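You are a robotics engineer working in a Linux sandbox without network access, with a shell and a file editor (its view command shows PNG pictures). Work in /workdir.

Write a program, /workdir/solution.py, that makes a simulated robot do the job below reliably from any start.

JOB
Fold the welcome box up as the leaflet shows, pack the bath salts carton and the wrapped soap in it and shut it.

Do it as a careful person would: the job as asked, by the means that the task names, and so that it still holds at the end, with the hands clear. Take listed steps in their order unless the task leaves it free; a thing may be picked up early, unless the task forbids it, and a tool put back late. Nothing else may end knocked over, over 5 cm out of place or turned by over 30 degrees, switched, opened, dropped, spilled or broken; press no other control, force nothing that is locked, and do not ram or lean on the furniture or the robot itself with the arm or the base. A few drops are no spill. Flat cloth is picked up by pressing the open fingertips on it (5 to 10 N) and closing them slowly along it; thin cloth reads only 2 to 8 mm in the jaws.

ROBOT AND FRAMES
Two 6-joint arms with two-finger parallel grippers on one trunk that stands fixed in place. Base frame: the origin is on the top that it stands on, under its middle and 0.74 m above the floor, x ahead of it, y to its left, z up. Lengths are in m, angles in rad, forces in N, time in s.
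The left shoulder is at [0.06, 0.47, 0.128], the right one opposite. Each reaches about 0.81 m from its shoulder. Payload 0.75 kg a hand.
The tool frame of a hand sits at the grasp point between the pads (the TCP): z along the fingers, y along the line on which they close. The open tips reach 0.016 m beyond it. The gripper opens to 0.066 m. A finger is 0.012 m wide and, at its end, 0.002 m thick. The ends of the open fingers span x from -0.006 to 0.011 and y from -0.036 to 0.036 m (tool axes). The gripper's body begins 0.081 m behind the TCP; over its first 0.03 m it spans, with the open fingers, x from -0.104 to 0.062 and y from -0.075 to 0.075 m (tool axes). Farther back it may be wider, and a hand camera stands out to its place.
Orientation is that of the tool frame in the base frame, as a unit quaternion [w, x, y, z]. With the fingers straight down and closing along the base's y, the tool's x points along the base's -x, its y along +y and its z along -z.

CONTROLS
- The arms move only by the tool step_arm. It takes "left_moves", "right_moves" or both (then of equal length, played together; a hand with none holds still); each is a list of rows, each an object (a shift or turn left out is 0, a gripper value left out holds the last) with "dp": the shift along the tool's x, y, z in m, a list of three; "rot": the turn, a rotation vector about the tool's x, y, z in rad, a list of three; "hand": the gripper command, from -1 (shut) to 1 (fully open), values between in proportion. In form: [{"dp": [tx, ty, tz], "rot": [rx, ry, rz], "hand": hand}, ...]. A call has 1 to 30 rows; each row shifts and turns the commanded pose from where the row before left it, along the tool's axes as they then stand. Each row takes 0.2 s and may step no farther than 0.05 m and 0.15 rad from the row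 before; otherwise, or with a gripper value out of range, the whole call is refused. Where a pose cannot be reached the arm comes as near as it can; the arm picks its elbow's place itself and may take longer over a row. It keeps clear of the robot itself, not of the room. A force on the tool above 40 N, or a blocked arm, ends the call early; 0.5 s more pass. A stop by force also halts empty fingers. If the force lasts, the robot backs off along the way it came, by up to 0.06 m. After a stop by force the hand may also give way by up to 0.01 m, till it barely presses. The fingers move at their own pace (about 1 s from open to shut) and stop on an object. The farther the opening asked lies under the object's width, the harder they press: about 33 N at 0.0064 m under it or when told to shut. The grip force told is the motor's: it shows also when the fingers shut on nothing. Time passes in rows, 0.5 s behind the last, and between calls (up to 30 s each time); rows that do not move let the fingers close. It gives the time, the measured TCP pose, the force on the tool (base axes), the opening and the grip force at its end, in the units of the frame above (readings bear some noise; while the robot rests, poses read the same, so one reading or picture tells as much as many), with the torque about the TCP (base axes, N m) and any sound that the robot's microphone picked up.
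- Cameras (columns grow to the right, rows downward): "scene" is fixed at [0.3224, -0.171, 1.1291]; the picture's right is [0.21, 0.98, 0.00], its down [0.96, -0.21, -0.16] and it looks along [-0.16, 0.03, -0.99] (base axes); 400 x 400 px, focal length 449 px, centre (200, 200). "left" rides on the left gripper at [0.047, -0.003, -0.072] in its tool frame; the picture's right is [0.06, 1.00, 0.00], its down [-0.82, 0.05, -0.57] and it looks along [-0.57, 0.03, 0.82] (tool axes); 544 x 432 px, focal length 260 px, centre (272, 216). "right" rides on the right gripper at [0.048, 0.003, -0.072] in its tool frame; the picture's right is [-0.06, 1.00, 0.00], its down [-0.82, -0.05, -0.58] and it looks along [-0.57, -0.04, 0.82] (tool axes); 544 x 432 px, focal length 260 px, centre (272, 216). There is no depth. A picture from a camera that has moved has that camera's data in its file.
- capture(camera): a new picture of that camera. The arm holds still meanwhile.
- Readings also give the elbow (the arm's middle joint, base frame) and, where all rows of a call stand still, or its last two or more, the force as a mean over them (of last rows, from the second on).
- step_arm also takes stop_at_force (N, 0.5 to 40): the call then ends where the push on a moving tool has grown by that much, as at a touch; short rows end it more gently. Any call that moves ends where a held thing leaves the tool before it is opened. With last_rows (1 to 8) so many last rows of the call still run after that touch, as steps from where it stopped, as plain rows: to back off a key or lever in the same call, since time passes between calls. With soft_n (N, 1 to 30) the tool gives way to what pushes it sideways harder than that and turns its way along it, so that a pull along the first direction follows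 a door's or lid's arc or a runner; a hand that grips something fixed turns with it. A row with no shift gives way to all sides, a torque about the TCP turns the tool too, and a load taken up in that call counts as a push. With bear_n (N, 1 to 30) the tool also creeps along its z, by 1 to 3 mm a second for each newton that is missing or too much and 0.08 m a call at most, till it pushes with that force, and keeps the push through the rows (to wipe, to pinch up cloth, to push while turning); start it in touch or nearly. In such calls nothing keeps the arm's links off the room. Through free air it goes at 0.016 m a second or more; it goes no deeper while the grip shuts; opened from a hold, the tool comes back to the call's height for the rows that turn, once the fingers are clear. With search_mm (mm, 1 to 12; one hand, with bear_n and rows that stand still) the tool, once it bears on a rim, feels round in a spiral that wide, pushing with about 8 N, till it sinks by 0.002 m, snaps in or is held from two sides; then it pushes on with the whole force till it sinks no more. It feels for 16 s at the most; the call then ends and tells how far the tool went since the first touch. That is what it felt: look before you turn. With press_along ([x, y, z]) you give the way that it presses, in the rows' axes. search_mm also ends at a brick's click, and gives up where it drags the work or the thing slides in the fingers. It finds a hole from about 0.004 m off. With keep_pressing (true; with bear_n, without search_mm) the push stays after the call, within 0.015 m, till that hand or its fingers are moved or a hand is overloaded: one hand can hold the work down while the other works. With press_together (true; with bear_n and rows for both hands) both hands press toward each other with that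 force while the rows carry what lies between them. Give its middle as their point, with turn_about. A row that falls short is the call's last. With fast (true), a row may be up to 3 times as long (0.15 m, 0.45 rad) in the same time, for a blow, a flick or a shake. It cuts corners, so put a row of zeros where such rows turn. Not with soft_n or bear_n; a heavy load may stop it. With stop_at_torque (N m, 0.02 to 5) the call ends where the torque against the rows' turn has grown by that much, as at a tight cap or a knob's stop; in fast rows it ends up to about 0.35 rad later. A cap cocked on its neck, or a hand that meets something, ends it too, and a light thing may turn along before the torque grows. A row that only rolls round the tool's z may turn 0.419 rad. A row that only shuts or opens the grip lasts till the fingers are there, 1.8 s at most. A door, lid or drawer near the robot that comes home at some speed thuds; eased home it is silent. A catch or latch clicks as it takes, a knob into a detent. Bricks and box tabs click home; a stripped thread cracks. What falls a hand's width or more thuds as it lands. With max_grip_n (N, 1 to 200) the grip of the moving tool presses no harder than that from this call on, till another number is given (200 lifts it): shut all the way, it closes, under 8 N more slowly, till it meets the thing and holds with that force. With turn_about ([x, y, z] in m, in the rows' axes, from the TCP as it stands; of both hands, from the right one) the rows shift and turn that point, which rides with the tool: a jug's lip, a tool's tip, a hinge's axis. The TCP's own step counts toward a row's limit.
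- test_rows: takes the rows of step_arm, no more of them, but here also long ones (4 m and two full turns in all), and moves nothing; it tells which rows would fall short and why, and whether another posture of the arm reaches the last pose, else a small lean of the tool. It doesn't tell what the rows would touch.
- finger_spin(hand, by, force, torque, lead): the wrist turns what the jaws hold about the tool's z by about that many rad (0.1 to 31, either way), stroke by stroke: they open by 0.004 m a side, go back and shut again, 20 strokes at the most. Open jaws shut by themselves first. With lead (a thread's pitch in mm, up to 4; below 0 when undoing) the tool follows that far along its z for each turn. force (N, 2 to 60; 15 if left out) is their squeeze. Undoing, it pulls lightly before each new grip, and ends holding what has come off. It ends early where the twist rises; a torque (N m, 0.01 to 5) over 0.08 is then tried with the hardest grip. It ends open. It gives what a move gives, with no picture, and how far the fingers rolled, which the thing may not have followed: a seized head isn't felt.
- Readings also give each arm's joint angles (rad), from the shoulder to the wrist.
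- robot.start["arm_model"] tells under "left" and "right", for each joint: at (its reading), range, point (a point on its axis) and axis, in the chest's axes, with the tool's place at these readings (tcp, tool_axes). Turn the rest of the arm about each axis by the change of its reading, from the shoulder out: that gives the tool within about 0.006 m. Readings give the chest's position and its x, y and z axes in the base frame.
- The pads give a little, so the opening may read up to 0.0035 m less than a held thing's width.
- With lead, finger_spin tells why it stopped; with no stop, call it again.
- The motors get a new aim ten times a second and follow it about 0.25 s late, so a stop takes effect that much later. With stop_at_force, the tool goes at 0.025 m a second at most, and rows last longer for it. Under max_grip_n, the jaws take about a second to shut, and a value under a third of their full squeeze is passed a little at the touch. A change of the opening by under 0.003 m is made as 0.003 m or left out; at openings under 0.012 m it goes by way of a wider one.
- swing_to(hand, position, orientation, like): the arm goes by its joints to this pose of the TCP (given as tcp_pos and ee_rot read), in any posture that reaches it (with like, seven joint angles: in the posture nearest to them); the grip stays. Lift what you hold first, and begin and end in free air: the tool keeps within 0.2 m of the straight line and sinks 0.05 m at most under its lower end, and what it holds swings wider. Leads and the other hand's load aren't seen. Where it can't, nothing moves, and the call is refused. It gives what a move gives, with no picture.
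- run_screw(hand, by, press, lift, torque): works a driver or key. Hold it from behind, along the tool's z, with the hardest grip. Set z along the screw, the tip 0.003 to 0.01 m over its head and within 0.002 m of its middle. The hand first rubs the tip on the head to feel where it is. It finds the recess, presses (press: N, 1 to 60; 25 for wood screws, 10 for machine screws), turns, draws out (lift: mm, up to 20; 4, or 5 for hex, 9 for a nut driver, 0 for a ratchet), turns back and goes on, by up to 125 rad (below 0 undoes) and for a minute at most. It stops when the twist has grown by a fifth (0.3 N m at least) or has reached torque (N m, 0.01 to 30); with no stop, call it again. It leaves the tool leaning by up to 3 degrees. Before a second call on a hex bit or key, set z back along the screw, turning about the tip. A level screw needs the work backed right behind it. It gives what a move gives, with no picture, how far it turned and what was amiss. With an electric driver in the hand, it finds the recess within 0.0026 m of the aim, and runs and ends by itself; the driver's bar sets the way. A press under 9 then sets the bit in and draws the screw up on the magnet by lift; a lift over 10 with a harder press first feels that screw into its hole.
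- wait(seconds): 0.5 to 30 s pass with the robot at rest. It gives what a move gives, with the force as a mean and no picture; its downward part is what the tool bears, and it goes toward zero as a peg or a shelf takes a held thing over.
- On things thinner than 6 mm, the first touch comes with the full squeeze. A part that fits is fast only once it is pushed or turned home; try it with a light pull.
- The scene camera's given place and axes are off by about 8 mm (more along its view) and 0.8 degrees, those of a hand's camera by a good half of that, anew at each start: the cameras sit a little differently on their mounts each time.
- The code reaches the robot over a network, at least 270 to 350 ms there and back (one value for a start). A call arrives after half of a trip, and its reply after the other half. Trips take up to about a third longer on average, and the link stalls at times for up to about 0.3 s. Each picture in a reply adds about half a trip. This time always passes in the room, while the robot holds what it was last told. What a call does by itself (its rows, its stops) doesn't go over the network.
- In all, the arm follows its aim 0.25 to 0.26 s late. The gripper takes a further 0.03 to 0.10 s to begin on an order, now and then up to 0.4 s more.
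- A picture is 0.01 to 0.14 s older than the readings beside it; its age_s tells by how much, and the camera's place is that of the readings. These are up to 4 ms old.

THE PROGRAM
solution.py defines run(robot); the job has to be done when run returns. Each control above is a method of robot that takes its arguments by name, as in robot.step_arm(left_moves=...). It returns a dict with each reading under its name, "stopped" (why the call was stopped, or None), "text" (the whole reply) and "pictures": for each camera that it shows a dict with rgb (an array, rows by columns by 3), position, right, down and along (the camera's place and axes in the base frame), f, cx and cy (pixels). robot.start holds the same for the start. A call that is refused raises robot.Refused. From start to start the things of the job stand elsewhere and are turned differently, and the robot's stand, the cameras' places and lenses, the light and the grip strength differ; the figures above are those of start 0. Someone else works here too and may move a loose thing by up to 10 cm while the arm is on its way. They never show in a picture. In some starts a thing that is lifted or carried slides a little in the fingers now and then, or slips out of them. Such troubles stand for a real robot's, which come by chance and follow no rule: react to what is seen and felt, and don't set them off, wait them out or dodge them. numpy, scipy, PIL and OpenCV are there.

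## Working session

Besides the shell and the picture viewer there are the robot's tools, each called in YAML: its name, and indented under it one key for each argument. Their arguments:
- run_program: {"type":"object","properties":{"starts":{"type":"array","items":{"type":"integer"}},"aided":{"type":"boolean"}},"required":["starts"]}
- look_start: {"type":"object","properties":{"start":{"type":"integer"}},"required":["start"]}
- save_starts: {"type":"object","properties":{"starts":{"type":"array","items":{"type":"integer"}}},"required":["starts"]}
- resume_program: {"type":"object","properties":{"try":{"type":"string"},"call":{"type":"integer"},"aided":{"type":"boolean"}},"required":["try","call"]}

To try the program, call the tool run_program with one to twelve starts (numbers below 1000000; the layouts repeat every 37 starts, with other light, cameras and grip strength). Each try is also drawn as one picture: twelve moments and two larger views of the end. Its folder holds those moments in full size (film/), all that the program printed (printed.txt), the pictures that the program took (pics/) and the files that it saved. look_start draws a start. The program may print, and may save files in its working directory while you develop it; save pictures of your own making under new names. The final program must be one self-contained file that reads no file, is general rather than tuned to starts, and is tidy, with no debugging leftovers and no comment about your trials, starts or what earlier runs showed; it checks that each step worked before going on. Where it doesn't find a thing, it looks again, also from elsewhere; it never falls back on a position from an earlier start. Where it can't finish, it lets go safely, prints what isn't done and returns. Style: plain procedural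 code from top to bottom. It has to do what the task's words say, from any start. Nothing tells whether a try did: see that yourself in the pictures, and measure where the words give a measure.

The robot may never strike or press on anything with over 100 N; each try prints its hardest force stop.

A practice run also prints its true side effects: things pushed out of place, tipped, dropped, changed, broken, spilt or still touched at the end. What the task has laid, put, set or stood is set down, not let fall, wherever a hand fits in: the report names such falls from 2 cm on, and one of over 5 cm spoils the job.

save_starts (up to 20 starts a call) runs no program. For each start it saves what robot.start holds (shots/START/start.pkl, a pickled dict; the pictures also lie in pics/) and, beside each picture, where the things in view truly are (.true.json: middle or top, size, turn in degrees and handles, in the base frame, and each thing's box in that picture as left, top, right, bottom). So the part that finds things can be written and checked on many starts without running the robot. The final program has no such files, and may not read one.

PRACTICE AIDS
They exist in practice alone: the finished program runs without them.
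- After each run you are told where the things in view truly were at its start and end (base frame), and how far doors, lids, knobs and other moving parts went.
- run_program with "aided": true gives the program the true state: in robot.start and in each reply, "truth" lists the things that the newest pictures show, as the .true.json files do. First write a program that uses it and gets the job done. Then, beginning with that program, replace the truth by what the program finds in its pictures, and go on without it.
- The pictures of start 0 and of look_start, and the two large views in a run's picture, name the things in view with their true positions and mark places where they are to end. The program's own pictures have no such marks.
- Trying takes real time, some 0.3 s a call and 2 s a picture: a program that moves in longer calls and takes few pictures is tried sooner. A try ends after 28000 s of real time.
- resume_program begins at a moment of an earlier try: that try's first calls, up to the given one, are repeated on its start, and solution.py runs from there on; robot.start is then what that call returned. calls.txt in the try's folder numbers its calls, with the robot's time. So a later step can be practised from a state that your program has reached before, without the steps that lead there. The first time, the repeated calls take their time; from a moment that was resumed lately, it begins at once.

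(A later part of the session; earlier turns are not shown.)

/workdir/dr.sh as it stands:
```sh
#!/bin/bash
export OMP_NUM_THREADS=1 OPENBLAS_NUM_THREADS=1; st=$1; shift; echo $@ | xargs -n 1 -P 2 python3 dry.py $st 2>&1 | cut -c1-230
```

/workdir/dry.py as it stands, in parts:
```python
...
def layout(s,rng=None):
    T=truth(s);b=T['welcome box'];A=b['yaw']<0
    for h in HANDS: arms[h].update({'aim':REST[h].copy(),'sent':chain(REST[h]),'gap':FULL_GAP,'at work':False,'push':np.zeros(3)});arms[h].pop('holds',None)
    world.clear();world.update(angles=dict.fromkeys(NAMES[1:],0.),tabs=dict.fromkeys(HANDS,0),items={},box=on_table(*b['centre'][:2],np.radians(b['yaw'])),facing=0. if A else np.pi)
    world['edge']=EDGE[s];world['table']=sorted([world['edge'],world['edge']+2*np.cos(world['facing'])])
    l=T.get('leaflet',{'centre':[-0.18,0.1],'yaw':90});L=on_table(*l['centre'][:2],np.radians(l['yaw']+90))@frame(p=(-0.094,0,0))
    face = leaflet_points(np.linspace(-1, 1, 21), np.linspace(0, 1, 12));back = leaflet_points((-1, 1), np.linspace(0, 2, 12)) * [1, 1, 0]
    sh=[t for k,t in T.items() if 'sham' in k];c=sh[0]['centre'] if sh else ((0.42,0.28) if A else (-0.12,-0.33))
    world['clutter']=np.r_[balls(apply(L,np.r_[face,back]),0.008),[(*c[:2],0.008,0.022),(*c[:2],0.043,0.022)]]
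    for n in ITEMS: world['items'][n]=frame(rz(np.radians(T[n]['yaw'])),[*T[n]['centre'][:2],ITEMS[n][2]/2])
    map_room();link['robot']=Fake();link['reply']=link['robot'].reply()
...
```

```bash
cd /workdir && cat src/setup.py && cat src/motion.py
```

```text
# ---------------------------------------------------------------- getting ready

BOTTLE = np.array([0.02, 0.02, 0.036])


def raise_arms(robot):
    link.update(robot=robot, reply=robot.start)
    for hand in HANDS:
        take_up_pose(hand)
        tool = shifted(read_pose(robot.start, hand), *SHOULDER[hand])
        arms[hand]["lens"] = inv(tool) @ camera_pose(robot.start["pictures"][hand])
    for hand in HANDS:
        swing(hand, raised(arms[hand]["aim"], 0.12))
        swing(hand, REST[hand])


def overview():
    rest_both()
    return take_views()


def look_round():
    """Views from the resting poses, and then with the arms turned to either side."""
    for turn in (0, 0.5, -0.5):
        for hand in HANDS:
            travel(hand, raised(REST[hand], 0.15 * abs(turn)) + np.sign(SHOULDER[hand][1]) * turn * np.eye(6)[0])
        yield take_views()


def map_room():
    """Note how far each place on the table is from the robot's feet, and from the clutter."""
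    places = TABLE[..., :2].reshape(-1, 2)
    groups = [things[things[:, 2] < 0.06] for things in (FIXTURES, world["clutter"])]
    rooms = [(cdist(places, low[:, :2]) - low[:, 3]).min(1) for low in groups]
    world["room"] = np.stack(rooms, 1).reshape(*TABLE.shape[:2], 2).astype(np.float32)


def note_clutter(views):
    """Find the leaflet (in the first three views) and the shampoo bottle, which are to stay where they are."""
    face = leaflet_points(np.linspace(-1, 1, 21), np.linspace(0, 1, 12))
    foot = leaflet_points((-1, 1), np.linspace(0, 2, 12)) * [1, 1, 0]
    world["clutter"] = balls(apply(find_leaflet(views[:3], world["facing"]), np.r_[face, foot]), 0.008)
    soap, _ = find_block(views, SOAP, ITEMS[SOAP], frame(p=(*MIDDLE, ITEMS[SOAP][2] / 2)), 0.45)
    bottle, fit = find_block(views, SOAP, BOTTLE, frame(p=(*MIDDLE, BOTTLE[2] / 2)), 0.45, barred=soap[:3, 3])
    if fit > 0.25:
        world["clutter"] = np.r_[world["clutter"], balls(apply(bottle, [(0, 0, -0.01), (0, 0, 0.025)]), 0.022)]
    map_room()


def note_item(views, name):
    """See whether an item is still where it was, else where it is now; tells whether it is in sight."""
    size, known = ITEMS[name], world["items"].get(name)
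    near, reach = ((*MIDDLE, 0), 0.45) if known is None else (flat_pose(known), 0.14)
    seen, fit = find_block(views, name, size, shifted(on_table(*near), z=size[2] / 2), reach)
    if fit > 0.28 and (known is None or fit > find_block(views, name, size, known, 0.003, 0)[1] + 0.1):
        world["items"][name] = seen
    return fit > 0.28


def survey(views):
    """Find the blank, calibrate both arms on it, and find what else is on the table."""
    world["box"], fit = find_blank(views, (*MIDDLE, 0), (0.3, 0.4, np.pi))
    if fit < 0.2:
        raise Trouble("the flat box is not in sight")
    world["facing"] = 0.0 if world["box"][0, 1] > 0 else np.pi
    note_clutter(views)
    near, views = flat_pose(world["box"]), []
    for hand in HANDS:
        rest(other(hand))
        for q in viewpoints(hand, 8):
            travel(hand, q)
            views.append(take_view(hand))
    views = overview() + views
    calibrate(views, [fit_outline(view, find_blank([view], near, (0.08, 0.08, 0.2))[0]) for view in views])
    if (calibrate(views, [fit_outline(view, world["box"]) for view in views]) > 5).sum() > 3:
        raise Trouble("the views of the flat box do not agree")
    world["edge"] = find_table_edge(views, world["facing"])
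    world["table"] = sorted([world["edge"], world["edge"] + 2 * np.cos(world["facing"])])
    note_clutter(views)
    for name in ITEMS:
        note_item(views[:3], name)


def get_ready():
    for views in look_round():
        try:
            return survey(views)
        except Trouble as trouble:
            print("looking round: %s" % trouble)
            set_calibration(np.zeros((7, 6)))
    raise Trouble("the flat box could not be made out")


# ---------------------------------------------------------------- what is known

class Trouble(Exception):
    """A step did not go as planned."""


class NoRoom(Trouble):
    """A step cannot be done where things now stand."""


link = {}
arms = {hand: {"offset": np.zeros(6), "lead": np.zeros(6), "push": np.zeros(3), "gap": FULL_GAP, "at work": False,
               "balked": []} for hand in HANDS}
mounts = dict.fromkeys(HANDS + ("scene",), np.eye(4))
world = {"box": np.eye(4), "angles": dict.fromkeys(NAMES[1:], 0.0), "tabs": dict.fromkeys(HANDS, 0),
         "table": (-1.0, 1.0), "clutter": np.zeros((0, 4)), "items": {}, "seated": set()}


def other(hand):
    return HANDS[hand == "left"]


def sin(degrees):
    return np.sin(np.radians(degrees))


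def cos(degrees):
    return np.cos(np.radians(degrees))


def shifted(T, x=0.0, y=0.0, z=0.0):
    return frame(p=(x, y, z)) @ T


def drawn_back(T, distance):
    return T @ frame(p=(0, 0, -distance))


def tool_pose(place, z, x, point=TIP):
    """The tool pose with these axes that has `point` of the tool at `place`."""
    z = unit(z)
    x = unit(np.asarray(x, float) - z * (z @ x))
    R = np.c_[x, np.cross(z, x), z]
    return frame(R, np.asarray(place, float) - R @ point)


# ---------------------------------------------------------------- moving the arms

STIFFNESS = np.array([55, 210, 190, 50, 70, 9.0])
SAG = np.radians([0, 0.12, 0.1, 0.3, 0.2, 0])
FRICTION = np.radians([0.12, 0.13, 0.13, 0.2, 0.2, 0.16])


def act(control, **arguments):
    reply = link["reply"] = getattr(link["robot"], control)(**arguments)
    if "locking" in world:
        world["tabs"][world["locking"]] += reply["text"].count("click")
    return reply


def motor_joints(hand):
    return unchain(read_pose(link["reply"], hand), read_joints(link["reply"], hand))


def true_pose(hand):
    return forward(hand, motor_joints(hand) + arms[hand]["offset"])


def aim(hand):
    return forward(hand, arms[hand]["aim"])


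def felt_force(hand):
    return np.array(link["reply"][hand + "_contact_force"])


def felt_gap(hand):
    return link["reply"][hand + "_finger_gap"]


def command_for(hand, q):
    """The joint angles to ask for, so that the soft joints come to rest at q."""
    arm = arms[hand]
    arm["lead"] = np.clip(arm["lead"] + (q - arm["aim"]) / 0.002, -1, 1)
    arm["aim"] = q
    axes, places, weight = arm_statics(hand, q)
    torque = np.cross(axes, apply(forward(hand, q), TIP) - places) @ arm["push"]
    return q - arm["offset"] - SAG * weight + (FRICTION + 0.0013 * abs(weight)) * arm["lead"] + torque / STIFFNESS


def swing(hand, q):
    """Go straight through joint space: by the robot's own swing, or row by row where it declines."""
    arm = arms[hand]
    arm["push"] = np.zeros(3)
    stops = np.linspace(arm["aim"], q, int(abs(q - arm["aim"]).max() / 1.3) + 2)
    for start, end in zip(stops, stops[1:]):
        asked = command_for(hand, end)
        T = chain(asked)
        x, y, z, w = Rotation.from_matrix(T[:3, :3]).as_quat()
        try:
            act("swing_to", hand=hand, position=(SHOULDER[hand] + T[:3, 3]).tolist(), orientation=[w, x, y, z],
                like=np.insert(asked * JOINT_SIGNS[hand], 2, 0).tolist())
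            arm["sent"] = T
        except link["robot"].Refused:
            arm["aim"] = start
            count = int((abs(end - start) * [16, 16, 16, 11, 11, 11]).sum()) + 2
            move(hand, [forward(hand, p) for p in np.linspace(start, end, count)[1:]], 0.04)
        if link["reply"]["stopped"]:
            take_up_pose(hand)
            raise Trouble(link["reply"]["stopped"])


def take_up_pose(hand):
    """Go on from where the arm really is; a stop also sets the other arm's command to its reading."""
    arm = arms[hand]
    arm["aim"] = motor_joints(hand) + arm["offset"]
    arm["push"] = np.zeros(3)
    arm["sent"] = chain(command_for(hand, arm["aim"]))
    if link["reply"].get("stopped"):
        arms[other(hand)]["sent"] = read_pose(link["reply"], other(hand))


def lines(stops, step):
    """Poses in small steps from each stop to the next."""
    path = [stops[0]]
    for A, B in zip(stops, stops[1:]):
        turn, shift = rotvec(A[:3, :3].T @ B[:3, :3]), B[:3, 3] - A[:3, 3]
        count = int(max(np.linalg.norm(shift) / step, np.linalg.norm(turn) / 0.1)) + 1
        path += [frame(A[:3, :3] @ rot(turn * k / count), A[:3, 3] + shift * k / count) for k in range(1, count + 1)]
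    return path


def row_to(hand, T):
    arm = arms[hand]
    D = inv(arm["sent"]) @ chain(command_for(hand, inverse(hand, T, arm["aim"])))
    shift, turn = D[:3, 3].round(4), rotvec(D[:3, :3]).round(3)
    arm["sent"] = arm["sent"] @ frame(rot(turn), shift)
    return {"dp": shift.tolist(), "rot": turn.tolist()}


def grip_value(gap):
    return float(np.clip(2 * gap / FULL_GAP - 1, -1, 1))


def move(hand, poses, step=0.015, gap=None, push=None):
    """Lead the tool through poses, while the opening and the tip's push change evenly to new values."""
    arm = arms[hand]
    path = lines([aim(hand), *poses], step)
    pushes = np.linspace(arm["push"], arm["push"] if push is None else push, len(path))
    gaps = np.linspace(arm["gap"], arm["gap"] if gap is None else gap, len(path))
    for first in range(1, len(path), 30):
        rows = []
        for T, arm["push"], arm["gap"] in zip(path[first:first + 30], pushes[first:], gaps[first:]):
            rows.append(row_to(hand, T))
            if gap is not None:
                rows[-1]["hand"] = grip_value(arm["gap"])
        try:
            reason = act("step_arm", **{hand + "_moves": rows})["stopped"]
        except link["robot"].Refused as refusal:
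            reason = str(refusal)
        if reason:
            take_up_pose(hand)
            raise Trouble(reason)
        if "out of reach" in link["reply"]["text"] or "would meet" in link["reply"]["text"]:
            take_up_pose(hand)
            arm["balked"].append(arm["aim"])
            raise NoRoom("the %s arm falls short" % hand)


def set_gap(hand, gap):
    if gap != arms[hand]["gap"]:
        arms[hand]["gap"] = gap
        for _ in range(3):
            if not act("step_arm", **{hand + "_moves": [{"hand": grip_value(gap)}]})["stopped"]:
                return
            take_up_pose(hand)


def push_down(hand, force):
    move(hand, [aim(hand)], push=-force * EZ)


def bear(hand, force, free=None):
    """Push down with this force beyond what the hand felt when free."""
    if free is None:
        free = felt_force(hand)[2]
        push_down(hand, force)
    for _ in range(4):
        missing = force - (felt_force(hand)[2] - free)
        if missing > 1.5:
            push_down(hand, min(0.7 * missing, 5) - arms[hand]["push"][2])


def feel_down(hand, steps, step, force):
    """Sink step by step till the hand feels this much more force; tells whether it does."""
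    free = felt_force(hand)[2]
    for _ in range(steps):
        move(hand, [shifted(aim(hand), z=-step)])
        if felt_force(hand)[2] - free >= force:
            return True
    return False


def press_on(hand, T, force):
    """Feel down to a surface near the pose T and bear on it."""
    move(hand, [shifted(T, z=0.009)])
    move(hand, [shifted(T, z=0.004)], 0.002)
    free = felt_force(hand)[2]
    feel_down(hand, 12, 0.001, 2.5)
    bear(hand, force, free)


# ---------------------------------------------------------------- keeping clear

BODY = np.array([[(-112, -22, -136), (-60, 22, -95)], [(-62, -15, -135), (-20, 15, -105)],
                 [(20, -12, -92), (62, 12, -64)], [(-22, -75, -111), (22, 75, -81)],
                 [(-30, -35, -225), (30, 35, -111)]]) / 1000
FINGER = np.array([[(-7, 0, 4), (11, 6, 16)], [(-10, 0, -10), (13, 12, 4)], [(-15, 0, -28), (17, 20, -10)],
                   [(-21, 0, -50), (22, 31, -28)], [(-25, 0, -81), (25, 37, -50)]]) / 1000
CORNERS = np.array([(i, j, k) for i in (0, 1) for j in (0, 1) for k in (0, 1)])
POST = np.array([(-0.26 * max(z - 0.07, 0), 0, z, np.interp(z, (0.025, 0.1, 0.7), (0.053, 0.03, 0.05)))
                 for z in np.arange(0, 0.7, 0.025)])
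FEET = np.array([(SHOULDER[hand][0] - back, SHOULDER[hand][1], z, radius)
                 for hand in HANDS for back, z, radius in ((0, 0.01, 0.105), (0.11, 0.03, 0.06), (0.16, 0.03, 0.06))])
FIXTURES = np.r_[POST, FEET]
TRUNK = np.r_[POST, [(*SHOULDER[hand][:2], 0.11, 0.1) for hand in HANDS]]


def hand_blocks(gap):
    finger = FINGER + [0, gap / 2, 0]
    return np.concatenate([BODY, finger, finger * [1, -1, 1]])


def block_corners(blocks):
    return (blocks[:, :1] + CORNERS * (blocks[:, 1:] - blocks[:, :1])).reshape(-1, 3)


def balls(points, radius=0.0):
    return np.c_[points, np.full(len(points), radius)]


def link_balls(hand, q):
    places = arm_statics(hand, q)[1]
    return balls(np.r_[np.linspace(places[0], places[2], 7), np.linspace(places[2], places[3], 10)], 0.04)


def arm_balls(hand, q, gap):
    return np.r_[link_balls(hand, q), balls(apply(forward(hand, q), block_corners(hand_blocks(gap))), 0.005)]


def box_points(box, angles):
    frames = panel_frames(angles)
    return np.concatenate([apply(box @ frames[name], SURFACE[name]) for name in NAMES])


def item_block(name):
    return np.array([[-ITEMS[name] / 2, ITEMS[name] / 2]])


def item_balls(but=None):
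    points = [apply(pose, block_corners(item_block(name)) * [length, 1, 1])
              for name, pose in world["items"].items() if name != but for length in (1, 0.33)]
    return balls(np.reshape(points, (-1, 3)))


def scenery():
    return np.r_[FIXTURES, world["clutter"]]


def surroundings(hand, but=None):
    partner, items = arms[other(hand)], item_balls(but)
    outside = (abs(apply(inv(world["box"]), items[:, :3])[:, :2]) > [0.08, 0.056]).any(1)
    flat = world["angles"]["back"] < 50
    return np.r_[scenery(), items[outside | flat], arm_balls(other(hand), partner["aim"], partner["gap"])]


def block_distance(T, blocks, things):
    local = apply(inv(T), things[:, :3])
    close = np.linalg.norm(local - [0, 0, -0.1], axis=1) - things[:, 3] < 0.19
    beyond = abs(local[close, None] - blocks.mean(1)) - abs(blocks[:, 1] - blocks[:, 0]) / 2
    distance = np.linalg.norm(np.maximum(beyond, 0), axis=2) + np.minimum(beyond.max(2), 0)
    return (distance - things[close, 3:]).min(initial=0.06)


def ball_distance(a, b):
    return (cdist(a[:, :3], b[:, :3]) - a[:, 3:] - b[:, 3]).min(initial=1.0)


def clearance(hand, q, gap, things, card, handling=False):
    """The least room round the arm; while it handles something, its fingers may touch the card and the table's top."""
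    T, blocks, links = forward(hand, q), hand_blocks(gap), link_balls(hand, q)
    parts = np.r_[links, balls(apply(T, block_corners(blocks)))]
    parts[len(links) + 8 * len(BODY):, 2] += 0.02 * handling
    off_table = np.max([parts[:, 2], world["table"][0] - parts[:, 0], parts[:, 0] - world["table"][1]], 0) - parts[:, 3]
    return min(off_table.min(), block_distance(T, blocks, np.r_[things, links[:7]]),
               block_distance(T, BODY if handling else blocks, balls(card)),
               ball_distance(links[3:], np.r_[things, balls(card[::4])]))


def willingness(hand, q, gap):
    """From 0 to 1: how readily the robot, which judges its room to itself by the motors' readings, takes this posture."""
    as_read = shifted(chain(q - arms[hand]["offset"]), *SHOULDER[hand])
    return np.interp(block_distance(as_read, hand_blocks(gap), TRUNK), (-0.004, 0.008), (0, 1))


def joint_paths(hand, poses):
    """The joints' way along poses in either wrist posture, each with its room to the limits."""
    first = inverse(hand, poses[0])
    for start in (first, inverse(hand, poses[0], first + np.pi * np.eye(6)[3])):
        Q = [start]
        for T in poses[1:]:
            Q.append(inverse(hand, T, Q[-1]))
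        Q = np.unwrap(Q, axis=0)
        wrists = [np.linalg.norm((drawn_back(T, WRIST_TO_TCP)[:3, 3] - SHOULDER[hand])[:2]) for T in poses]
        yield Q, min((Q - JOINT_RANGE[:, 0]).min(), (JOINT_RANGE[:, 1] - Q).min(), Q[:, 2].min() - 0.45,
                     abs(Q[:, 4]).min() - 0.2, 4 * (min(wrists) - 0.14))


def best_way(hand, options, cards, gap, things):
    """Of (cost, poses, label) options, the one that the arm follows most freely: its score, joint angles and label."""
    def effort(Q):
        return 0.02 * abs(Q[0] - arms[hand]["aim"]).max() + sum(abs(Q - q).max(1).min() < 0.2 for q in arms[hand]["balked"])

    ranked = [(min(room / 0.2, 1), cost + effort(Q), Q, label)
              for cost, poses, label in options for Q, room in joint_paths(hand, poses) if room > 0]
    best = (-np.inf, None, None)
    for ease, cost, Q, label in sorted(ranked, key=lambda way: way[1] - way[0]):
        for k, q in enumerate(Q):
            if ease - cost <= best[0] or ease < 0:
                break
            ease = min(ease, clearance(hand, q, gap, things, cards[min(k, len(cards) - 1)], True) / 0.015,
                       willingness(hand, q, gap))
        if ease - cost > best[0] and ease >= 0:
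            best = (ease - cost, Q, label)
    return best


def raised(q, by):
    """The posture with the wrist this much higher, and drawn in toward the shoulder."""
    T = chain(q)
    out = drawn_back(T, WRIST_TO_TCP)[:2, 3]
    inward = -unit(out) * np.clip(np.linalg.norm(out) - 0.09, 0, 1.2 * by)
    return np.r_[unchain(shifted(T, *inward, by))[:3], q[3:]]


def travel(hand, q, gap=FULL_GAP):
    """Bring the arm to joint angles q by the lowest way that keeps clear of everything."""
    set_gap(hand, gap)
    start, things = arms[hand]["aim"], surroundings(hand)
    card = box_points(world["box"], world["angles"])
    rooms = {}

    def room(a, b):
        key = (a.tobytes(), b.tobytes())
        if key not in rooms:
            count = int((abs(b - a) * [20, 20, 20, 8, 8, 5]).max()) + 2
            rooms[key] = min(clearance(hand, p, gap, things, card) for p in np.linspace(a, b, count))
        return rooms[key]

    enough = min(0.035, room(start, start) - 0.003, room(q, q) - 0.003)
    ways = [[start, q]] + [[start, raised(start, by), raised(q, by), q] for by in (0.05, 0.1, 0.15, 0.22)]
    ways += [[start, raised(start, by), raised(REST[hand], by), raised(q, by), q] for by in (0, 0.08, 0.16)]
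    best = (-np.inf, None)
    for way in ways:
        best = max(best, (min(room(a, b) for a, b in zip(way, way[1:])), way), key=lambda pair: pair[0])
        if best[0] >= enough:
            break
    if best[0] < min(0.0, enough):
        raise Trouble("no free way for the %s arm" % hand)
    for p in best[1][1:]:
        if abs(p - arms[hand]["aim"]).max() > 1e-6:
            swing(hand, p)


REST = {hand: inverse(hand, tool_pose([0.22, side * 0.26, 0.33], [0, -side * sin(22), -cos(22)], side * EY))
        for hand, side in (("left", 1), ("right", -1))}


def rest(hand):
    travel(hand, REST[hand])


def rest_both():
    for hand in HANDS:
        rest(hand)
```

```bash
cd /workdir && sed -i "s/tabs=dict.fromkeys(HANDS,0),items={},/tabs=dict.fromkeys(HANDS,0),items={},seated=set(),/" dry.py && cat lib.py | head -30 && nproc && time ./dr.sh w $(seq 0 36)
```

```text
from data import *
import time,sys
for f in ['src/kin.py','src/model.py','src/motion.py','src/vision.py','src/track.py','src/setup.py','src/steps.py','exp/dev4.py']:
    try: exec(compile(open(f).read(),f,'exec'))
    except FileNotFoundError: pass
log=print
def pics(run): return [l for l in pickle.load(open(glob.glob('runs/'+run)[0]+'/log.pkl','rb')) if l['kind']=='pic']
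def restore(l,cal=None):
    cal=cal or l
    for h in HANDS:
        arms[h].update(l['arms'][h]);arms[h]['offset']=cal['arms'][h]['offset'];arms[h]['lens']=cal['arms'][h]['lens']
        bases[h]=cal['bases'][h] if 'bases' in cal else frame(p=SHOULDER[h])
    mounts.update(cal['mounts']);link['reply']=l['r'];world.update(pickle.loads(pickle.dumps(l['world'])))
    v=make_view(l['cam'],dict(l['pic'],rgb=cv2.imdecode(l['pic']['rgb'],1)));v['truth']={t['name'].replace('welcome box ',''):t for t in l['truth'] or []};return v
2
Traceback (most recent call last):
  File "/workdir/dry.py", line 78, in <module>
    for s in sys.argv[2:]: go(int(s),sys.argv[1],True)
                           ~~^^^^^^^^^^^^^^^^^^^^^^^^^
  File "/workdir/dry.py", line 67, in go
    action(*a)
    ~~~~~~^^^^
  File "src/steps.py", line 283, in raise_front
    return slide(goal)
  File "src/steps.py", line 273, in slide
    drag(spots, [(0, (inv(world["box"]) @ goal)[:3, 3] * 1.1)])
    ~~~~^^^^^^^^^^^^^^^^^^^^^^^^^^^^^^^^^^^^^^^^^^^^^^^^^^^^^^^
  File "src/steps.py", line 263, in drag
    T, shift = approach(hand, ways[hand], [state()], NARROW, np.r_[surroundings(hand), raised_card()])
               ~~~~~~~~^^^^^^^^^^^^^^^^^^^^^^^^^^^^^^^^^^^^^^^^^^^^^^^^^^^^^^^^^^^^^^^^^^^^^^^^^^^^^^^
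  File "/workdir/dry.py", line 45, in approach
    e=plan(hand,options,states,gap,*a,**k)[0]
      ~~~~^^^^^^^^^^^^^^^^^^^^^^^^^^^^^^^^
  File "src/steps.py", line 47, in plan
    return best_way(hand, [(cost, box @ np.array(poses), label) for cost, poses, label in options],
  File "src/motion.py", line 327, in best_way
    for cost, poses, label in options for Q, room in joint_paths(hand, poses) if room > 0]
                                                     ~~~~~~~~~~~^^^^^^^^^^^^^
  File "src/motion.py", line 310, in joint_paths
    first = inverse(hand, poses[0])
  File "src/kin.py", line 118, in inverse
    return unchain(inv(bases[hand]) @ T, near)
                   ~~~~~~~~~~~~~~~~~^~~
ValueError: matmul: Input operand 1 has a mismatch in its core dimension 0, with gufunc signature (n?,k),(k,m?)->(n?,m?) (size 481 is different from 4)
Traceback (most recent call last):
  File "/workdir/dry.py", line 78, in <module>
    for s in sys.argv[2:]: go(int(s),sys.argv[1],True)
                           ~~^^^^^^^^^^^^^^^^^^^^^^^^^
  File "/workdir/dry.py", line 67, in go
    action(*a)
    ~~~~~~^^^^
  File "src/steps.py", line 283, in raise_front
    return slide(goal)
  File "src/steps.py", line 273, in slide
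    drag(spots, [(0, (inv(world["box"]) @ goal)[:3, 3] * 1.1)])
    ~~~~^^^^^^^^^^^^^^^^^^^^^^^^^^^^^^^^^^^^^^^^^^^^^^^^^^^^^^^
  File "src/steps.py", line 263, in drag
    T, shift = approach(hand, ways[hand], [state()], NARROW, np.r_[surroundings(hand), raised_card()])
               ~~~~~~~~^^^^^^^^^^^^^^^^^^^^^^^^^^^^^^^^^^^^^^^^^^^^^^^^^^^^^^^^^^^^^^^^^^^^^^^^^^^^^^^
  File "/workdir/dry.py", line 45, in approach
    e=plan(hand,options,states,gap,*a,**k)[0]
      ~~~~^^^^^^^^^^^^^^^^^^^^^^^^^^^^^^^^
  File "src/steps.py", line 47, in plan
    return best_way(hand, [(cost, box @ np.array(poses), label) for cost, poses, label in options],
  File "src/motion.py", line 327, in best_way
    for cost, poses, label in options for Q, room in joint_paths(hand, poses) if room > 0]
                                                     ~~~~~~~~~~~^^^^^^^^^^^^^
  File "src/motion.py", line 310, in joint_paths
    first = inverse(hand, poses[0])
  File "src/kin.py", line 118, in inverse
    return unchain(inv(bases[hand]) @ T, near)
                   ~~~~~~~~~~~~~~~~~^~~
ValueError: matmul: Input operand 1 has a mismatch in its core dimension 0, with gufunc signature (n?,k),(k,m?)->(n?,m?) (size 481 is different from 4)
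Traceback (most recent call last):
  File "/workdir/dry.py", line 78, in <module>
    for s in sys.argv[2:]: go(int(s),sys.argv[1],True)
                           ~~^^^^^^^^^^^^^^^^^^^^^^^^^
  File "/workdir/dry.py", line 67, in go
    action(*a)
    ~~~~~~^^^^
  File "src/steps.py", line 283, in raise_front
    return slide(goal)
  File "src/steps.py", line 273, in slide
    drag(spots, [(0, (inv(world["box"]) @ goal)[:3, 3] * 1.1)])
    ~~~~^^^^^^^^^^^^^^^^^^^^^^^^^^^^^^^^^^^^^^^^^^^^^^^^^^^^^^^
  File "src/steps.py", line 263, in drag
    T, shift = approach(hand, ways[hand], [state()], NARROW, np.r_[surroundings(hand), raised_card()])
               ~~~~~~~~^^^^^^^^^^^^^^^^^^^^^^^^^^^^^^^^^^^^^^^^^^^^^^^^^^^^^^^^^^^^^^^^^^^^^^^^^^^^^^^
  File "/workdir/dry.py", line 45, in approach
    e=plan(hand,options,states,gap,*a,**k)[0]
      ~~~~^^^^^^^^^^^^^^^^^^^^^^^^^^^^^^^^
  File "src/steps.py", line 47, in plan
    return best_way(hand, [(cost, box @ np.array(poses), label) for cost, poses, label in options],
  File "src/motion.py", line 327, in best_way
    for cost, poses, label in options for Q, room in joint_paths(hand, poses) if room > 0]
                                                     ~~~~~~~~~~~^^^^^^^^^^^^^
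  File "src/motion.py", line 310, in joint_paths
    first = inverse(hand, poses[0])
  File "src/kin.py", line 118, in inverse
    return unchain(inv(bases[hand]) @ T, near)
                   ~~~~~~~~~~~~~~~~~^~~
ValueError: matmul: Input operand 1 has a mismatch in its core dimension 0, with gufunc signature (n?,k),(k,m?)->(n?,m?) (size 481 is different from 4)
Traceback (most recent call last):
  File "/workdir/dry.py", line 78, in <module>
    for s in sys.argv[2:]: go(int(s),sys.argv[1],True)
                           ~~^^^^^^^^^^^^^^^^^^^^^^^^^
  File "/workdir/dry.py", line 67, in go
    action(*a)
    ~~~~~~^^^^
  File "src/steps.py", line 283, in raise_front
    return slide(goal)
  File "src/steps.py", line 273, in slide
    drag(spots, [(0, (inv(world["box"]) @ goal)[:3, 3] * 1.1)])
    ~~~~^^^^^^^^^^^^^^^^^^^^^^^^^^^^^^^^^^^^^^^^^^^^^^^^^^^^^^^
  File "src/steps.py", line 263, in drag
    T, shift = approach(hand, ways[hand], [state()], NARROW, np.r_[surroundings(hand), raised_card()])
               ~~~~~~~~^^^^^^^^^^^^^^^^^^^^^^^^^^^^^^^^^^^^^^^^^^^^^^^^^^^^^^^^^^^^^^^^^^^^^^^^^^^^^^^
  File "/workdir/dry.py", line 45, in approach
    e=plan(hand,options,states,gap,*a,**k)[0]
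      ~~~~^^^^^^^^^^^^^^^^^^^^^^^^^^^^^^^^
  File "src/steps.py", line 47, in plan
    return best_way(hand, [(cost, box @ np.array(poses), label) for cost, poses, label in options],
  File "src/motion.py", line 327, in best_way
    for cost, poses, label in options for Q, room in joint_paths(hand, poses) if room > 0]
                                                     ~~~~~~~~~~~^^^^^^^^^^^^^
  File "src/motion.py", line 310, in joint_paths
    first = inverse(hand, poses[0])
  File "src/kin.py", line 118, in inverse
    return unchain(inv(bases[hand]) @ T, near)
                   ~~~~~~~~~~~~~~~~~^~~
ValueError: matmul: Input operand 1 has a mismatch in its core dimension 0, with gufunc signature (n?,k),(k,m?)->(n?,m?) (size 481 is different from 4)
Traceback (most recent call last):
  File "/workdir/dry.py", line 78, in <module>
    for s in sys.argv[2:]: go(int(s),sys.argv[1],True)
                           ~~^^^^^^^^^^^^^^^^^^^^^^^^^
  File "/workdir/dry.py", line 67, in go
    action(*a)
    ~~~~~~^^^^
  File "src/steps.py", line 283, in raise_front
    return slide(goal)
  File "src/steps.py", line 273, in slide
    drag(spots, [(0, (inv(world["box"]) @ goal)[:3, 3] * 1.1)])
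    ~~~~^^^^^^^^^^^^^^^^^^^^^^^^^^^^^^^^^^^^^^^^^^^^^^^^^^^^^^^
  File "src/steps.py", line 263, in drag
    T, shift = approach(hand, ways[hand], [state()], NARROW, np.r_[surroundings(hand), raised_card()])
               ~~~~~~~~^^^^^^^^^^^^^^^^^^^^^^^^^^^^^^^^^^^^^^^^^^^^^^^^^^^^^^^^^^^^^^^^^^^^^^^^^^^^^^^
  File "/workdir/dry.py", line 45, in approach
    e=plan(hand,options,states,gap,*a,**k)[0]
      ~~~~^^^^^^^^^^^^^^^^^^^^^^^^^^^^^^^^
  File "src/steps.py", line 47, in plan
    return best_way(hand, [(cost, box @ np.array(poses), label) for cost, poses, label in options],
  File "src/motion.py", line 327, in best_way
    for cost, poses, label in options for Q, room in joint_paths(hand, poses) if room > 0]
                                                     ~~~~~~~~~~~^^^^^^^^^^^^^
  File "src/motion.py", line 310, in joint_paths
    first = inverse(hand, poses[0])
  File "src/kin.py", line 118, in inverse
    return unchain(inv(bases[hand]) @ T, near)
                   ~~~~~~~~~~~~~~~~~^~~
ValueError: matmul: Input operand 1 has a mismatch in its core dimension 0, with gufunc signature (n?,k),(k,m?)->(n?,m?) (size 481 is different from 4)
Traceback (most recent call last):
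  File "/workdir/dry.py", line 78, in <module>
    for s in sys.argv[2:]: go(int(s),sys.argv[1],True)
                           ~~^^^^^^^^^^^^^^^^^^^^^^^^^
  File "/workdir/dry.py", line 67, in go
    action(*a)
    ~~~~~~^^^^
  File "src/steps.py", line 283, in raise_front
    return slide(goal)
  File "src/steps.py", line 273, in slide
    drag(spots, [(0, (inv(world["box"]) @ goal)[:3, 3] * 1.1)])
    ~~~~^^^^^^^^^^^^^^^^^^^^^^^^^^^^^^^^^^^^^^^^^^^^^^^^^^^^^^^
  File "src/steps.py", line 263, in drag
    T, shift = approach(hand, ways[hand], [state()], NARROW, np.r_[surroundings(hand), raised_card()])
               ~~~~~~~~^^^^^^^^^^^^^^^^^^^^^^^^^^^^^^^^^^^^^^^^^^^^^^^^^^^^^^^^^^^^^^^^^^^^^^^^^^^^^^^
  File "/workdir/dry.py", line 45, in approach
    e=plan(hand,options,states,gap,*a,**k)[0]
      ~~~~^^^^^^^^^^^^^^^^^^^^^^^^^^^^^^^^
  File "src/steps.py", line 47, in plan
    return best_way(hand, [(cost, box @ np.array(poses), label) for cost, poses, label in options],
  File "src/motion.py", line 327, in best_way
    for cost, poses, label in options for Q, room in joint_paths(hand, poses) if room > 0]
                                                     ~~~~~~~~~~~^^^^^^^^^^^^^
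  File "src/motion.py", line 310, in joint_paths
    first = inverse(hand, poses[0])
  File "src/kin.py", line 118, in inverse
    return unchain(inv(bases[hand]) @ T, near)
                   ~~~~~~~~~~~~~~~~~^~~
ValueError: matmul: Input operand 1 has a mismatch in its core dimension 0, with gufunc signature (n?,k),(k,m?)->(n?,m?) (size 481 is different from 4)
Traceback (most recent call last):
  File "/workdir/dry.py", line 78, in <module>
    for s in sys.argv[2:]: go(int(s),sys.argv[1],True)
                           ~~^^^^^^^^^^^^^^^^^^^^^^^^^
  File "/workdir/dry.py", line 67, in go
    action(*a)
    ~~~~~~^^^^
  File "src/steps.py", line 283, in raise_front
    return slide(goal)
  File "src/steps.py", line 273, in slide
    drag(spots, [(0, (inv(world["box"]) @ goal)[:3, 3] * 1.1)])
    ~~~~^^^^^^^^^^^^^^^^^^^^^^^^^^^^^^^^^^^^^^^^^^^^^^^^^^^^^^^
  File "src/steps.py", line 263, in drag
    T, shift = approach(hand, ways[hand], [state()], NARROW, np.r_[surroundings(hand), raised_card()])
               ~~~~~~~~^^^^^^^^^^^^^^^^^^^^^^^^^^^^^^^^^^^^^^^^^^^^^^^^^^^^^^^^^^^^^^^^^^^^^^^^^^^^^^^
  File "/workdir/dry.py", line 45, in approach
    e=plan(hand,options,states,gap,*a,**k)[0]
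      ~~~~^^^^^^^^^^^^^^^^^^^^^^^^^^^^^^^^
  File "src/steps.py", line 47, in plan
    return best_way(hand, [(cost, box @ np.array(poses), label) for cost, poses, label in options],
  File "src/motion.py", line 327, in best_way
    for cost, poses, label in options for Q, room in joint_paths(hand, poses) if room > 0]
                                                     ~~~~~~~~~~~^^^^^^^^^^^^^
  File "src/motion.py", line 310, in joint_paths
    first = inverse(hand, poses[0])
  File "src/kin.py", line 118, in inverse
    return unchain(inv(bases[hand]) @ T, near)
                   ~~~~~~~~~~~~~~~~~^~~
ValueError: matmul: Input operand 1 has a mismatch in its core dimension 0, with gufunc signature (n?,k),(k,m?)->(n?,m?) (size 481 is different from 4)
Traceback (most recent call last):
  File "/workdir/dry.py", line 78, in <module>
    for s in sys.argv[2:]: go(int(s),sys.argv[1],True)
                           ~~^^^^^^^^^^^^^^^^^^^^^^^^^
  File "/workdir/dry.py", line 67, in go
    action(*a)
    ~~~~~~^^^^
  File "src/steps.py", line 283, in raise_front
    return slide(goal)
  File "src/steps.py", line 273, in slide
    drag(spots, [(0, (inv(world["box"]) @ goal)[:3, 3] * 1.1)])
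    ~~~~^^^^^^^^^^^^^^^^^^^^^^^^^^^^^^^^^^^^^^^^^^^^^^^^^^^^^^^
  File "src/steps.py", line 263, in drag
    T, shift = approach(hand, ways[hand], [state()], NARROW, np.r_[surroundings(hand), raised_card()])
               ~~~~~~~~^^^^^^^^^^^^^^^^^^^^^^^^^^^^^^^^^^^^^^^^^^^^^^^^^^^^^^^^^^^^^^^^^^^^^^^^^^^^^^^
  File "/workdir/dry.py", line 45, in approach
    e=plan(hand,options,states,gap,*a,**k)[0]
      ~~~~^^^^^^^^^^^^^^^^^^^^^^^^^^^^^^^^
  File "src/steps.py", line 47, in plan
    return best_way(hand, [(cost, box @ np.array(poses), label) for cost, poses, label in options],
  File "src/motion.py", line 327, in best_way
    for cost, poses, label in options for Q, room in joint_paths(hand, poses) if room > 0]
                                                     ~~~~~~~~~~~^^^^^^^^^^^^^
  File "src/motion.py", line 310, in joint_paths
    first = inverse(hand, poses[0])
  File "src/kin.py", line 118, in inverse
    return unchain(inv(bases[hand]) @ T, near)
                   ~~~~~~~~~~~~~~~~~^~~
ValueError: matmul: Input operand 1 has a mismatch in its core dimension 0, with gufunc signature (n?,k),(k,m?)->(n?,m?) (size 481 is different from 4)
< truncated lines 264-903 >
... best_way(hand, [(cost, box @ np.array(poses), label) for cost, poses, label in options],
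                    [box_points(box @ pose, angles) for pose, angles in states], gap,
                    surroundings(hand) if things is None else things)
  File "src/motion.py", line 327, in best_way
    for cost, poses, label in options for Q, room in joint_paths(hand, poses) if room > 0]
                                                     ~~~~~~~~~~~^^^^^^^^^^^^^
  File "src/motion.py", line 310, in joint_paths
    first = inverse(hand, poses[0])
  File "src/kin.py", line 118, in inverse
    return unchain(inv(bases[hand]) @ T, near)
                   ~~~~~~~~~~~~~~~~~^~~
ValueError: matmul: Input operand 1 has a mismatch in its core dimension 0, with gufunc signature (n?,k),(k,m?)->(n?,m?) (size 481 is different from 4)
Traceback (most recent call last):
  File "/workdir/dry.py", line 78, in <module>
    for s in sys.argv[2:]: go(int(s),sys.argv[1],True)
                           ~~^^^^^^^^^^^^^^^^^^^^^^^^^
  File "/workdir/dry.py", line 67, in go
    action(*a)
    ~~~~~~^^^^
  File "src/steps.py", line 283, in raise_front
    return slide(goal)
  File "src/steps.py", line 273, in slide
    drag(spots, [(0, (inv(world["box"]) @ goal)[:3, 3] * 1.1)])
    ~~~~^^^^^^^^^^^^^^^^^^^^^^^^^^^^^^^^^^^^^^^^^^^^^^^^^^^^^^^
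  File "src/steps.py", line 263, in drag
    T, shift = approach(hand, ways[hand], [state()], NARROW, np.r_[surroundings(hand), raised_card()])
               ~~~~~~~~^^^^^^^^^^^^^^^^^^^^^^^^^^^^^^^^^^^^^^^^^^^^^^^^^^^^^^^^^^^^^^^^^^^^^^^^^^^^^^^
  File "/workdir/dry.py", line 45, in approach
    e=plan(hand,options,states,gap,*a,**k)[0]
      ~~~~^^^^^^^^^^^^^^^^^^^^^^^^^^^^^^^^
  File "src/steps.py", line 47, in plan
    return best_way(hand, [(cost, box @ np.array(poses), label) for cost, poses, label in options],
  File "src/motion.py", line 327, in best_way
    for cost, poses, label in options for Q, room in joint_paths(hand, poses) if room > 0]
                                                     ~~~~~~~~~~~^^^^^^^^^^^^^
  File "src/motion.py", line 310, in joint_paths
    first = inverse(hand, poses[0])
  File "src/kin.py", line 118, in inverse
    return unchain(inv(bases[hand]) @ T, near)
                   ~~~~~~~~~~~~~~~~~^~~
ValueError: matmul: Input operand 1 has a mismatch in its core dimension 0, with gufunc signature (n?,k),(k,m?)->(n?,m?) (size 481 is different from 4)
Traceback (most recent call last):
  File "/workdir/dry.py", line 78, in <module>
    for s in sys.argv[2:]: go(int(s),sys.argv[1],True)
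                           ~~^^^^^^^^^^^^^^^^^^^^^^^^^
  File "/workdir/dry.py", line 67, in go
    action(*a)
    ~~~~~~^^^^
  File "src/steps.py", line 283, in raise_front
    return slide(goal)
  File "src/steps.py", line 273, in slide
    drag(spots, [(0, (inv(world["box"]) @ goal)[:3, 3] * 1.1)])
    ~~~~^^^^^^^^^^^^^^^^^^^^^^^^^^^^^^^^^^^^^^^^^^^^^^^^^^^^^^^
  File "src/steps.py", line 263, in drag
    T, shift = approach(hand, ways[hand], [state()], NARROW, np.r_[surroundings(hand), raised_card()])
               ~~~~~~~~^^^^^^^^^^^^^^^^^^^^^^^^^^^^^^^^^^^^^^^^^^^^^^^^^^^^^^^^^^^^^^^^^^^^^^^^^^^^^^^
  File "/workdir/dry.py", line 45, in approach
    e=plan(hand,options,states,gap,*a,**k)[0]
      ~~~~^^^^^^^^^^^^^^^^^^^^^^^^^^^^^^^^
  File "src/steps.py", line 47, in plan
    return best_way(hand, [(cost, box @ np.array(poses), label) for cost, poses, label in options],
  File "src/motion.py", line 327, in best_way
    for cost, poses, label in options for Q, room in joint_paths(hand, poses) if room > 0]
                                                     ~~~~~~~~~~~^^^^^^^^^^^^^
  File "src/motion.py", line 310, in joint_paths
    first = inverse(hand, poses[0])
  File "src/kin.py", line 118, in inverse
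    return unchain(inv(bases[hand]) @ T, near)
                   ~~~~~~~~~~~~~~~~~^~~
ValueError: matmul: Input operand 1 has a mismatch in its core dimension 0, with gufunc signature (n?,k),(k,m?)->(n?,m?) (size 481 is different from 4)
Traceback (most recent call last):
  File "/workdir/dry.py", line 78, in <module>
    for s in sys.argv[2:]: go(int(s),sys.argv[1],True)
                           ~~^^^^^^^^^^^^^^^^^^^^^^^^^
  File "/workdir/dry.py", line 67, in go
    action(*a)
    ~~~~~~^^^^
  File "src/steps.py", line 283, in raise_front
    return slide(goal)
  File "src/steps.py", line 273, in slide
    drag(spots, [(0, (inv(world["box"]) @ goal)[:3, 3] * 1.1)])
    ~~~~^^^^^^^^^^^^^^^^^^^^^^^^^^^^^^^^^^^^^^^^^^^^^^^^^^^^^^^
  File "src/steps.py", line 263, in drag
    T, shift = approach(hand, ways[hand], [state()], NARROW, np.r_[surroundings(hand), raised_card()])
               ~~~~~~~~^^^^^^^^^^^^^^^^^^^^^^^^^^^^^^^^^^^^^^^^^^^^^^^^^^^^^^^^^^^^^^^^^^^^^^^^^^^^^^^
  File "/workdir/dry.py", line 45, in approach
    e=plan(hand,options,states,gap,*a,**k)[0]
      ~~~~^^^^^^^^^^^^^^^^^^^^^^^^^^^^^^^^
  File "src/steps.py", line 47, in plan
    return best_way(hand, [(cost, box @ np.array(poses), label) for cost, poses, label in options],
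  File "src/motion.py", line 327, in best_way
    for cost, poses, label in options for Q, room in joint_paths(hand, poses) if room > 0]
                                                     ~~~~~~~~~~~^^^^^^^^^^^^^
  File "src/motion.py", line 310, in joint_paths
    first = inverse(hand, poses[0])
  File "src/kin.py", line 118, in inverse
    return unchain(inv(bases[hand]) @ T, near)
                   ~~~~~~~~~~~~~~~~~^~~
ValueError: matmul: Input operand 1 has a mismatch in its core dimension 0, with gufunc signature (n?,k),(k,m?)->(n?,m?) (size 481 is different from 4)
Traceback (most recent call last):
  File "/workdir/dry.py", line 78, in <module>
    for s in sys.argv[2:]: go(int(s),sys.argv[1],True)
                           ~~^^^^^^^^^^^^^^^^^^^^^^^^^
  File "/workdir/dry.py", line 67, in go
    action(*a)
    ~~~~~~^^^^
  File "src/steps.py", line 283, in raise_front
    return slide(goal)
  File "src/steps.py", line 273, in slide
    drag(spots, [(0, (inv(world["box"]) @ goal)[:3, 3] * 1.1)])
    ~~~~^^^^^^^^^^^^^^^^^^^^^^^^^^^^^^^^^^^^^^^^^^^^^^^^^^^^^^^
  File "src/steps.py", line 263, in drag
    T, shift = approach(hand, ways[hand], [state()], NARROW, np.r_[surroundings(hand), raised_card()])
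               ~~~~~~~~^^^^^^^^^^^^^^^^^^^^^^^^^^^^^^^^^^^^^^^^^^^^^^^^^^^^^^^^^^^^^^^^^^^^^^^^^^^^^^^
  File "/workdir/dry.py", line 45, in approach
    e=plan(hand,options,states,gap,*a,**k)[0]
      ~~~~^^^^^^^^^^^^^^^^^^^^^^^^^^^^^^^^
  File "src/steps.py", line 47, in plan
    return best_way(hand, [(cost, box @ np.array(poses), label) for cost, poses, label in options],
  File "src/motion.py", line 327, in best_way
    for cost, poses, label in options for Q, room in joint_paths(hand, poses) if room > 0]
                                                     ~~~~~~~~~~~^^^^^^^^^^^^^
  File "src/motion.py", line 310, in joint_paths
    first = inverse(hand, poses[0])
  File "src/kin.py", line 118, in inverse
    return unchain(inv(bases[hand]) @ T, near)
                   ~~~~~~~~~~~~~~~~~^~~
ValueError: matmul: Input operand 1 has a mismatch in its core dimension 0, with gufunc signature (n?,k),(k,m?)->(n?,m?) (size 481 is different from 4)
Traceback (most recent call last):
  File "/workdir/dry.py", line 78, in <module>
    for s in sys.argv[2:]: go(int(s),sys.argv[1],True)
                           ~~^^^^^^^^^^^^^^^^^^^^^^^^^
  File "/workdir/dry.py", line 67, in go
    action(*a)
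    ~~~~~~^^^^
  File "src/steps.py", line 283, in raise_front
    return slide(goal)
  File "src/steps.py", line 273, in slide
    drag(spots, [(0, (inv(world["box"]) @ goal)[:3, 3] * 1.1)])
    ~~~~^^^^^^^^^^^^^^^^^^^^^^^^^^^^^^^^^^^^^^^^^^^^^^^^^^^^^^^
  File "src/steps.py", line 263, in drag
    T, shift = approach(hand, ways[hand], [state()], NARROW, np.r_[surroundings(hand), raised_card()])
               ~~~~~~~~^^^^^^^^^^^^^^^^^^^^^^^^^^^^^^^^^^^^^^^^^^^^^^^^^^^^^^^^^^^^^^^^^^^^^^^^^^^^^^^
  File "/workdir/dry.py", line 45, in approach
    e=plan(hand,options,states,gap,*a,**k)[0]
      ~~~~^^^^^^^^^^^^^^^^^^^^^^^^^^^^^^^^
  File "src/steps.py", line 47, in plan
    return best_way(hand, [(cost, box @ np.array(poses), label) for cost, poses, label in options],
  File "src/motion.py", line 327, in best_way
    for cost, poses, label in options for Q, room in joint_paths(hand, poses) if room > 0]
                                                     ~~~~~~~~~~~^^^^^^^^^^^^^
  File "src/motion.py", line 310, in joint_paths
    first = inverse(hand, poses[0])
  File "src/kin.py", line 118, in inverse
    return unchain(inv(bases[hand]) @ T, near)
                   ~~~~~~~~~~~~~~~~~^~~
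ValueError: matmul: Input operand 1 has a mismatch in its core dimension 0, with gufunc signature (n?,k),(k,m?)->(n?,m?) (size 481 is different from 4)
Traceback (most recent call last):
  File "/workdir/dry.py", line 78, in <module>
    for s in sys.argv[2:]: go(int(s),sys.argv[1],True)
                           ~~^^^^^^^^^^^^^^^^^^^^^^^^^
  File "/workdir/dry.py", line 67, in go
    action(*a)
    ~~~~~~^^^^
  File "src/steps.py", line 283, in raise_front
    return slide(goal)
  File "src/steps.py", line 273, in slide
    drag(spots, [(0, (inv(world["box"]) @ goal)[:3, 3] * 1.1)])
    ~~~~^^^^^^^^^^^^^^^^^^^^^^^^^^^^^^^^^^^^^^^^^^^^^^^^^^^^^^^
  File "src/steps.py", line 263, in drag
    T, shift = approach(hand, ways[hand], [state()], NARROW, np.r_[surroundings(hand), raised_card()])
               ~~~~~~~~^^^^^^^^^^^^^^^^^^^^^^^^^^^^^^^^^^^^^^^^^^^^^^^^^^^^^^^^^^^^^^^^^^^^^^^^^^^^^^^
  File "/workdir/dry.py", line 45, in approach
    e=plan(hand,options,states,gap,*a,**k)[0]
      ~~~~^^^^^^^^^^^^^^^^^^^^^^^^^^^^^^^^
  File "src/steps.py", line 47, in plan
    return best_way(hand, [(cost, box @ np.array(poses), label) for cost, poses, label in options],
  File "src/motion.py", line 327, in best_way
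    for cost, poses, label in options for Q, room in joint_paths(hand, poses) if room > 0]
                                                     ~~~~~~~~~~~^^^^^^^^^^^^^
  File "src/motion.py", line 310, in joint_paths
    first = inverse(hand, poses[0])
  File "src/kin.py", line 118, in inverse
    return unchain(inv(bases[hand]) @ T, near)
                   ~~~~~~~~~~~~~~~~~^~~
ValueError: matmul: Input operand 1 has a mismatch in its core dimension 0, with gufunc signature (n?,k),(k,m?)->(n?,m?) (size 481 is different from 4)
Traceback (most recent call last):
  File "/workdir/dry.py", line 78, in <module>
    for s in sys.argv[2:]: go(int(s),sys.argv[1],True)
                           ~~^^^^^^^^^^^^^^^^^^^^^^^^^
  File "/workdir/dry.py", line 67, in go
    action(*a)
    ~~~~~~^^^^
  File "src/steps.py", line 283, in raise_front
    return slide(goal)
  File "src/steps.py", line 273, in slide
    drag(spots, [(0, (inv(world["box"]) @ goal)[:3, 3] * 1.1)])
    ~~~~^^^^^^^^^^^^^^^^^^^^^^^^^^^^^^^^^^^^^^^^^^^^^^^^^^^^^^^
  File "src/steps.py", line 263, in drag
    T, shift = approach(hand, ways[hand], [state()], NARROW, np.r_[surroundings(hand), raised_card()])
               ~~~~~~~~^^^^^^^^^^^^^^^^^^^^^^^^^^^^^^^^^^^^^^^^^^^^^^^^^^^^^^^^^^^^^^^^^^^^^^^^^^^^^^^
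  File "/workdir/dry.py", line 45, in approach
    e=plan(hand,options,states,gap,*a,**k)[0]
      ~~~~^^^^^^^^^^^^^^^^^^^^^^^^^^^^^^^^
  File "src/steps.py", line 47, in plan
    return best_way(hand, [(cost, box @ np.array(poses), label) for cost, poses, label in options],
  File "src/motion.py", line 327, in best_way
    for cost, poses, label in options for Q, room in joint_paths(hand, poses) if room > 0]
                                                     ~~~~~~~~~~~^^^^^^^^^^^^^
  File "src/motion.py", line 310, in joint_paths
    first = inverse(hand, poses[0])
  File "src/kin.py", line 118, in inverse
    return unchain(inv(bases[hand]) @ T, near)
                   ~~~~~~~~~~~~~~~~~^~~
ValueError: matmul: Input operand 1 has a mismatch in its core dimension 0, with gufunc signature (n?,k),(k,m?)->(n?,m?) (size 481 is different from 4)
Traceback (most recent call last):
  File "/workdir/dry.py", line 78, in <module>
    for s in sys.argv[2:]: go(int(s),sys.argv[1],True)
                           ~~^^^^^^^^^^^^^^^^^^^^^^^^^
  File "/workdir/dry.py", line 67, in go
    action(*a)
    ~~~~~~^^^^
  File "src/steps.py", line 283, in raise_front
    return slide(goal)
  File "src/steps.py", line 273, in slide
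    drag(spots, [(0, (inv(world["box"]) @ goal)[:3, 3] * 1.1)])
    ~~~~^^^^^^^^^^^^^^^^^^^^^^^^^^^^^^^^^^^^^^^^^^^^^^^^^^^^^^^
  File "src/steps.py", line 263, in drag
    T, shift = approach(hand, ways[hand], [state()], NARROW, np.r_[surroundings(hand), raised_card()])
               ~~~~~~~~^^^^^^^^^^^^^^^^^^^^^^^^^^^^^^^^^^^^^^^^^^^^^^^^^^^^^^^^^^^^^^^^^^^^^^^^^^^^^^^
  File "/workdir/dry.py", line 45, in approach
    e=plan(hand,options,states,gap,*a,**k)[0]
      ~~~~^^^^^^^^^^^^^^^^^^^^^^^^^^^^^^^^
  File "src/steps.py", line 47, in plan
    return best_way(hand, [(cost, box @ np.array(poses), label) for cost, poses, label in options],
  File "src/motion.py", line 327, in best_way
    for cost, poses, label in options for Q, room in joint_paths(hand, poses) if room > 0]
                                                     ~~~~~~~~~~~^^^^^^^^^^^^^
  File "src/motion.py", line 310, in joint_paths
    first = inverse(hand, poses[0])
  File "src/kin.py", line 118, in inverse
    return unchain(inv(bases[hand]) @ T, near)
                   ~~~~~~~~~~~~~~~~~^~~
ValueError: matmul: Input operand 1 has a mismatch in its core dimension 0, with gufunc signature (n?,k),(k,m?)->(n?,m?) (size 481 is different from 4)
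real	3m41.408s
user	7m0.026s
sys	0m6.359s
```

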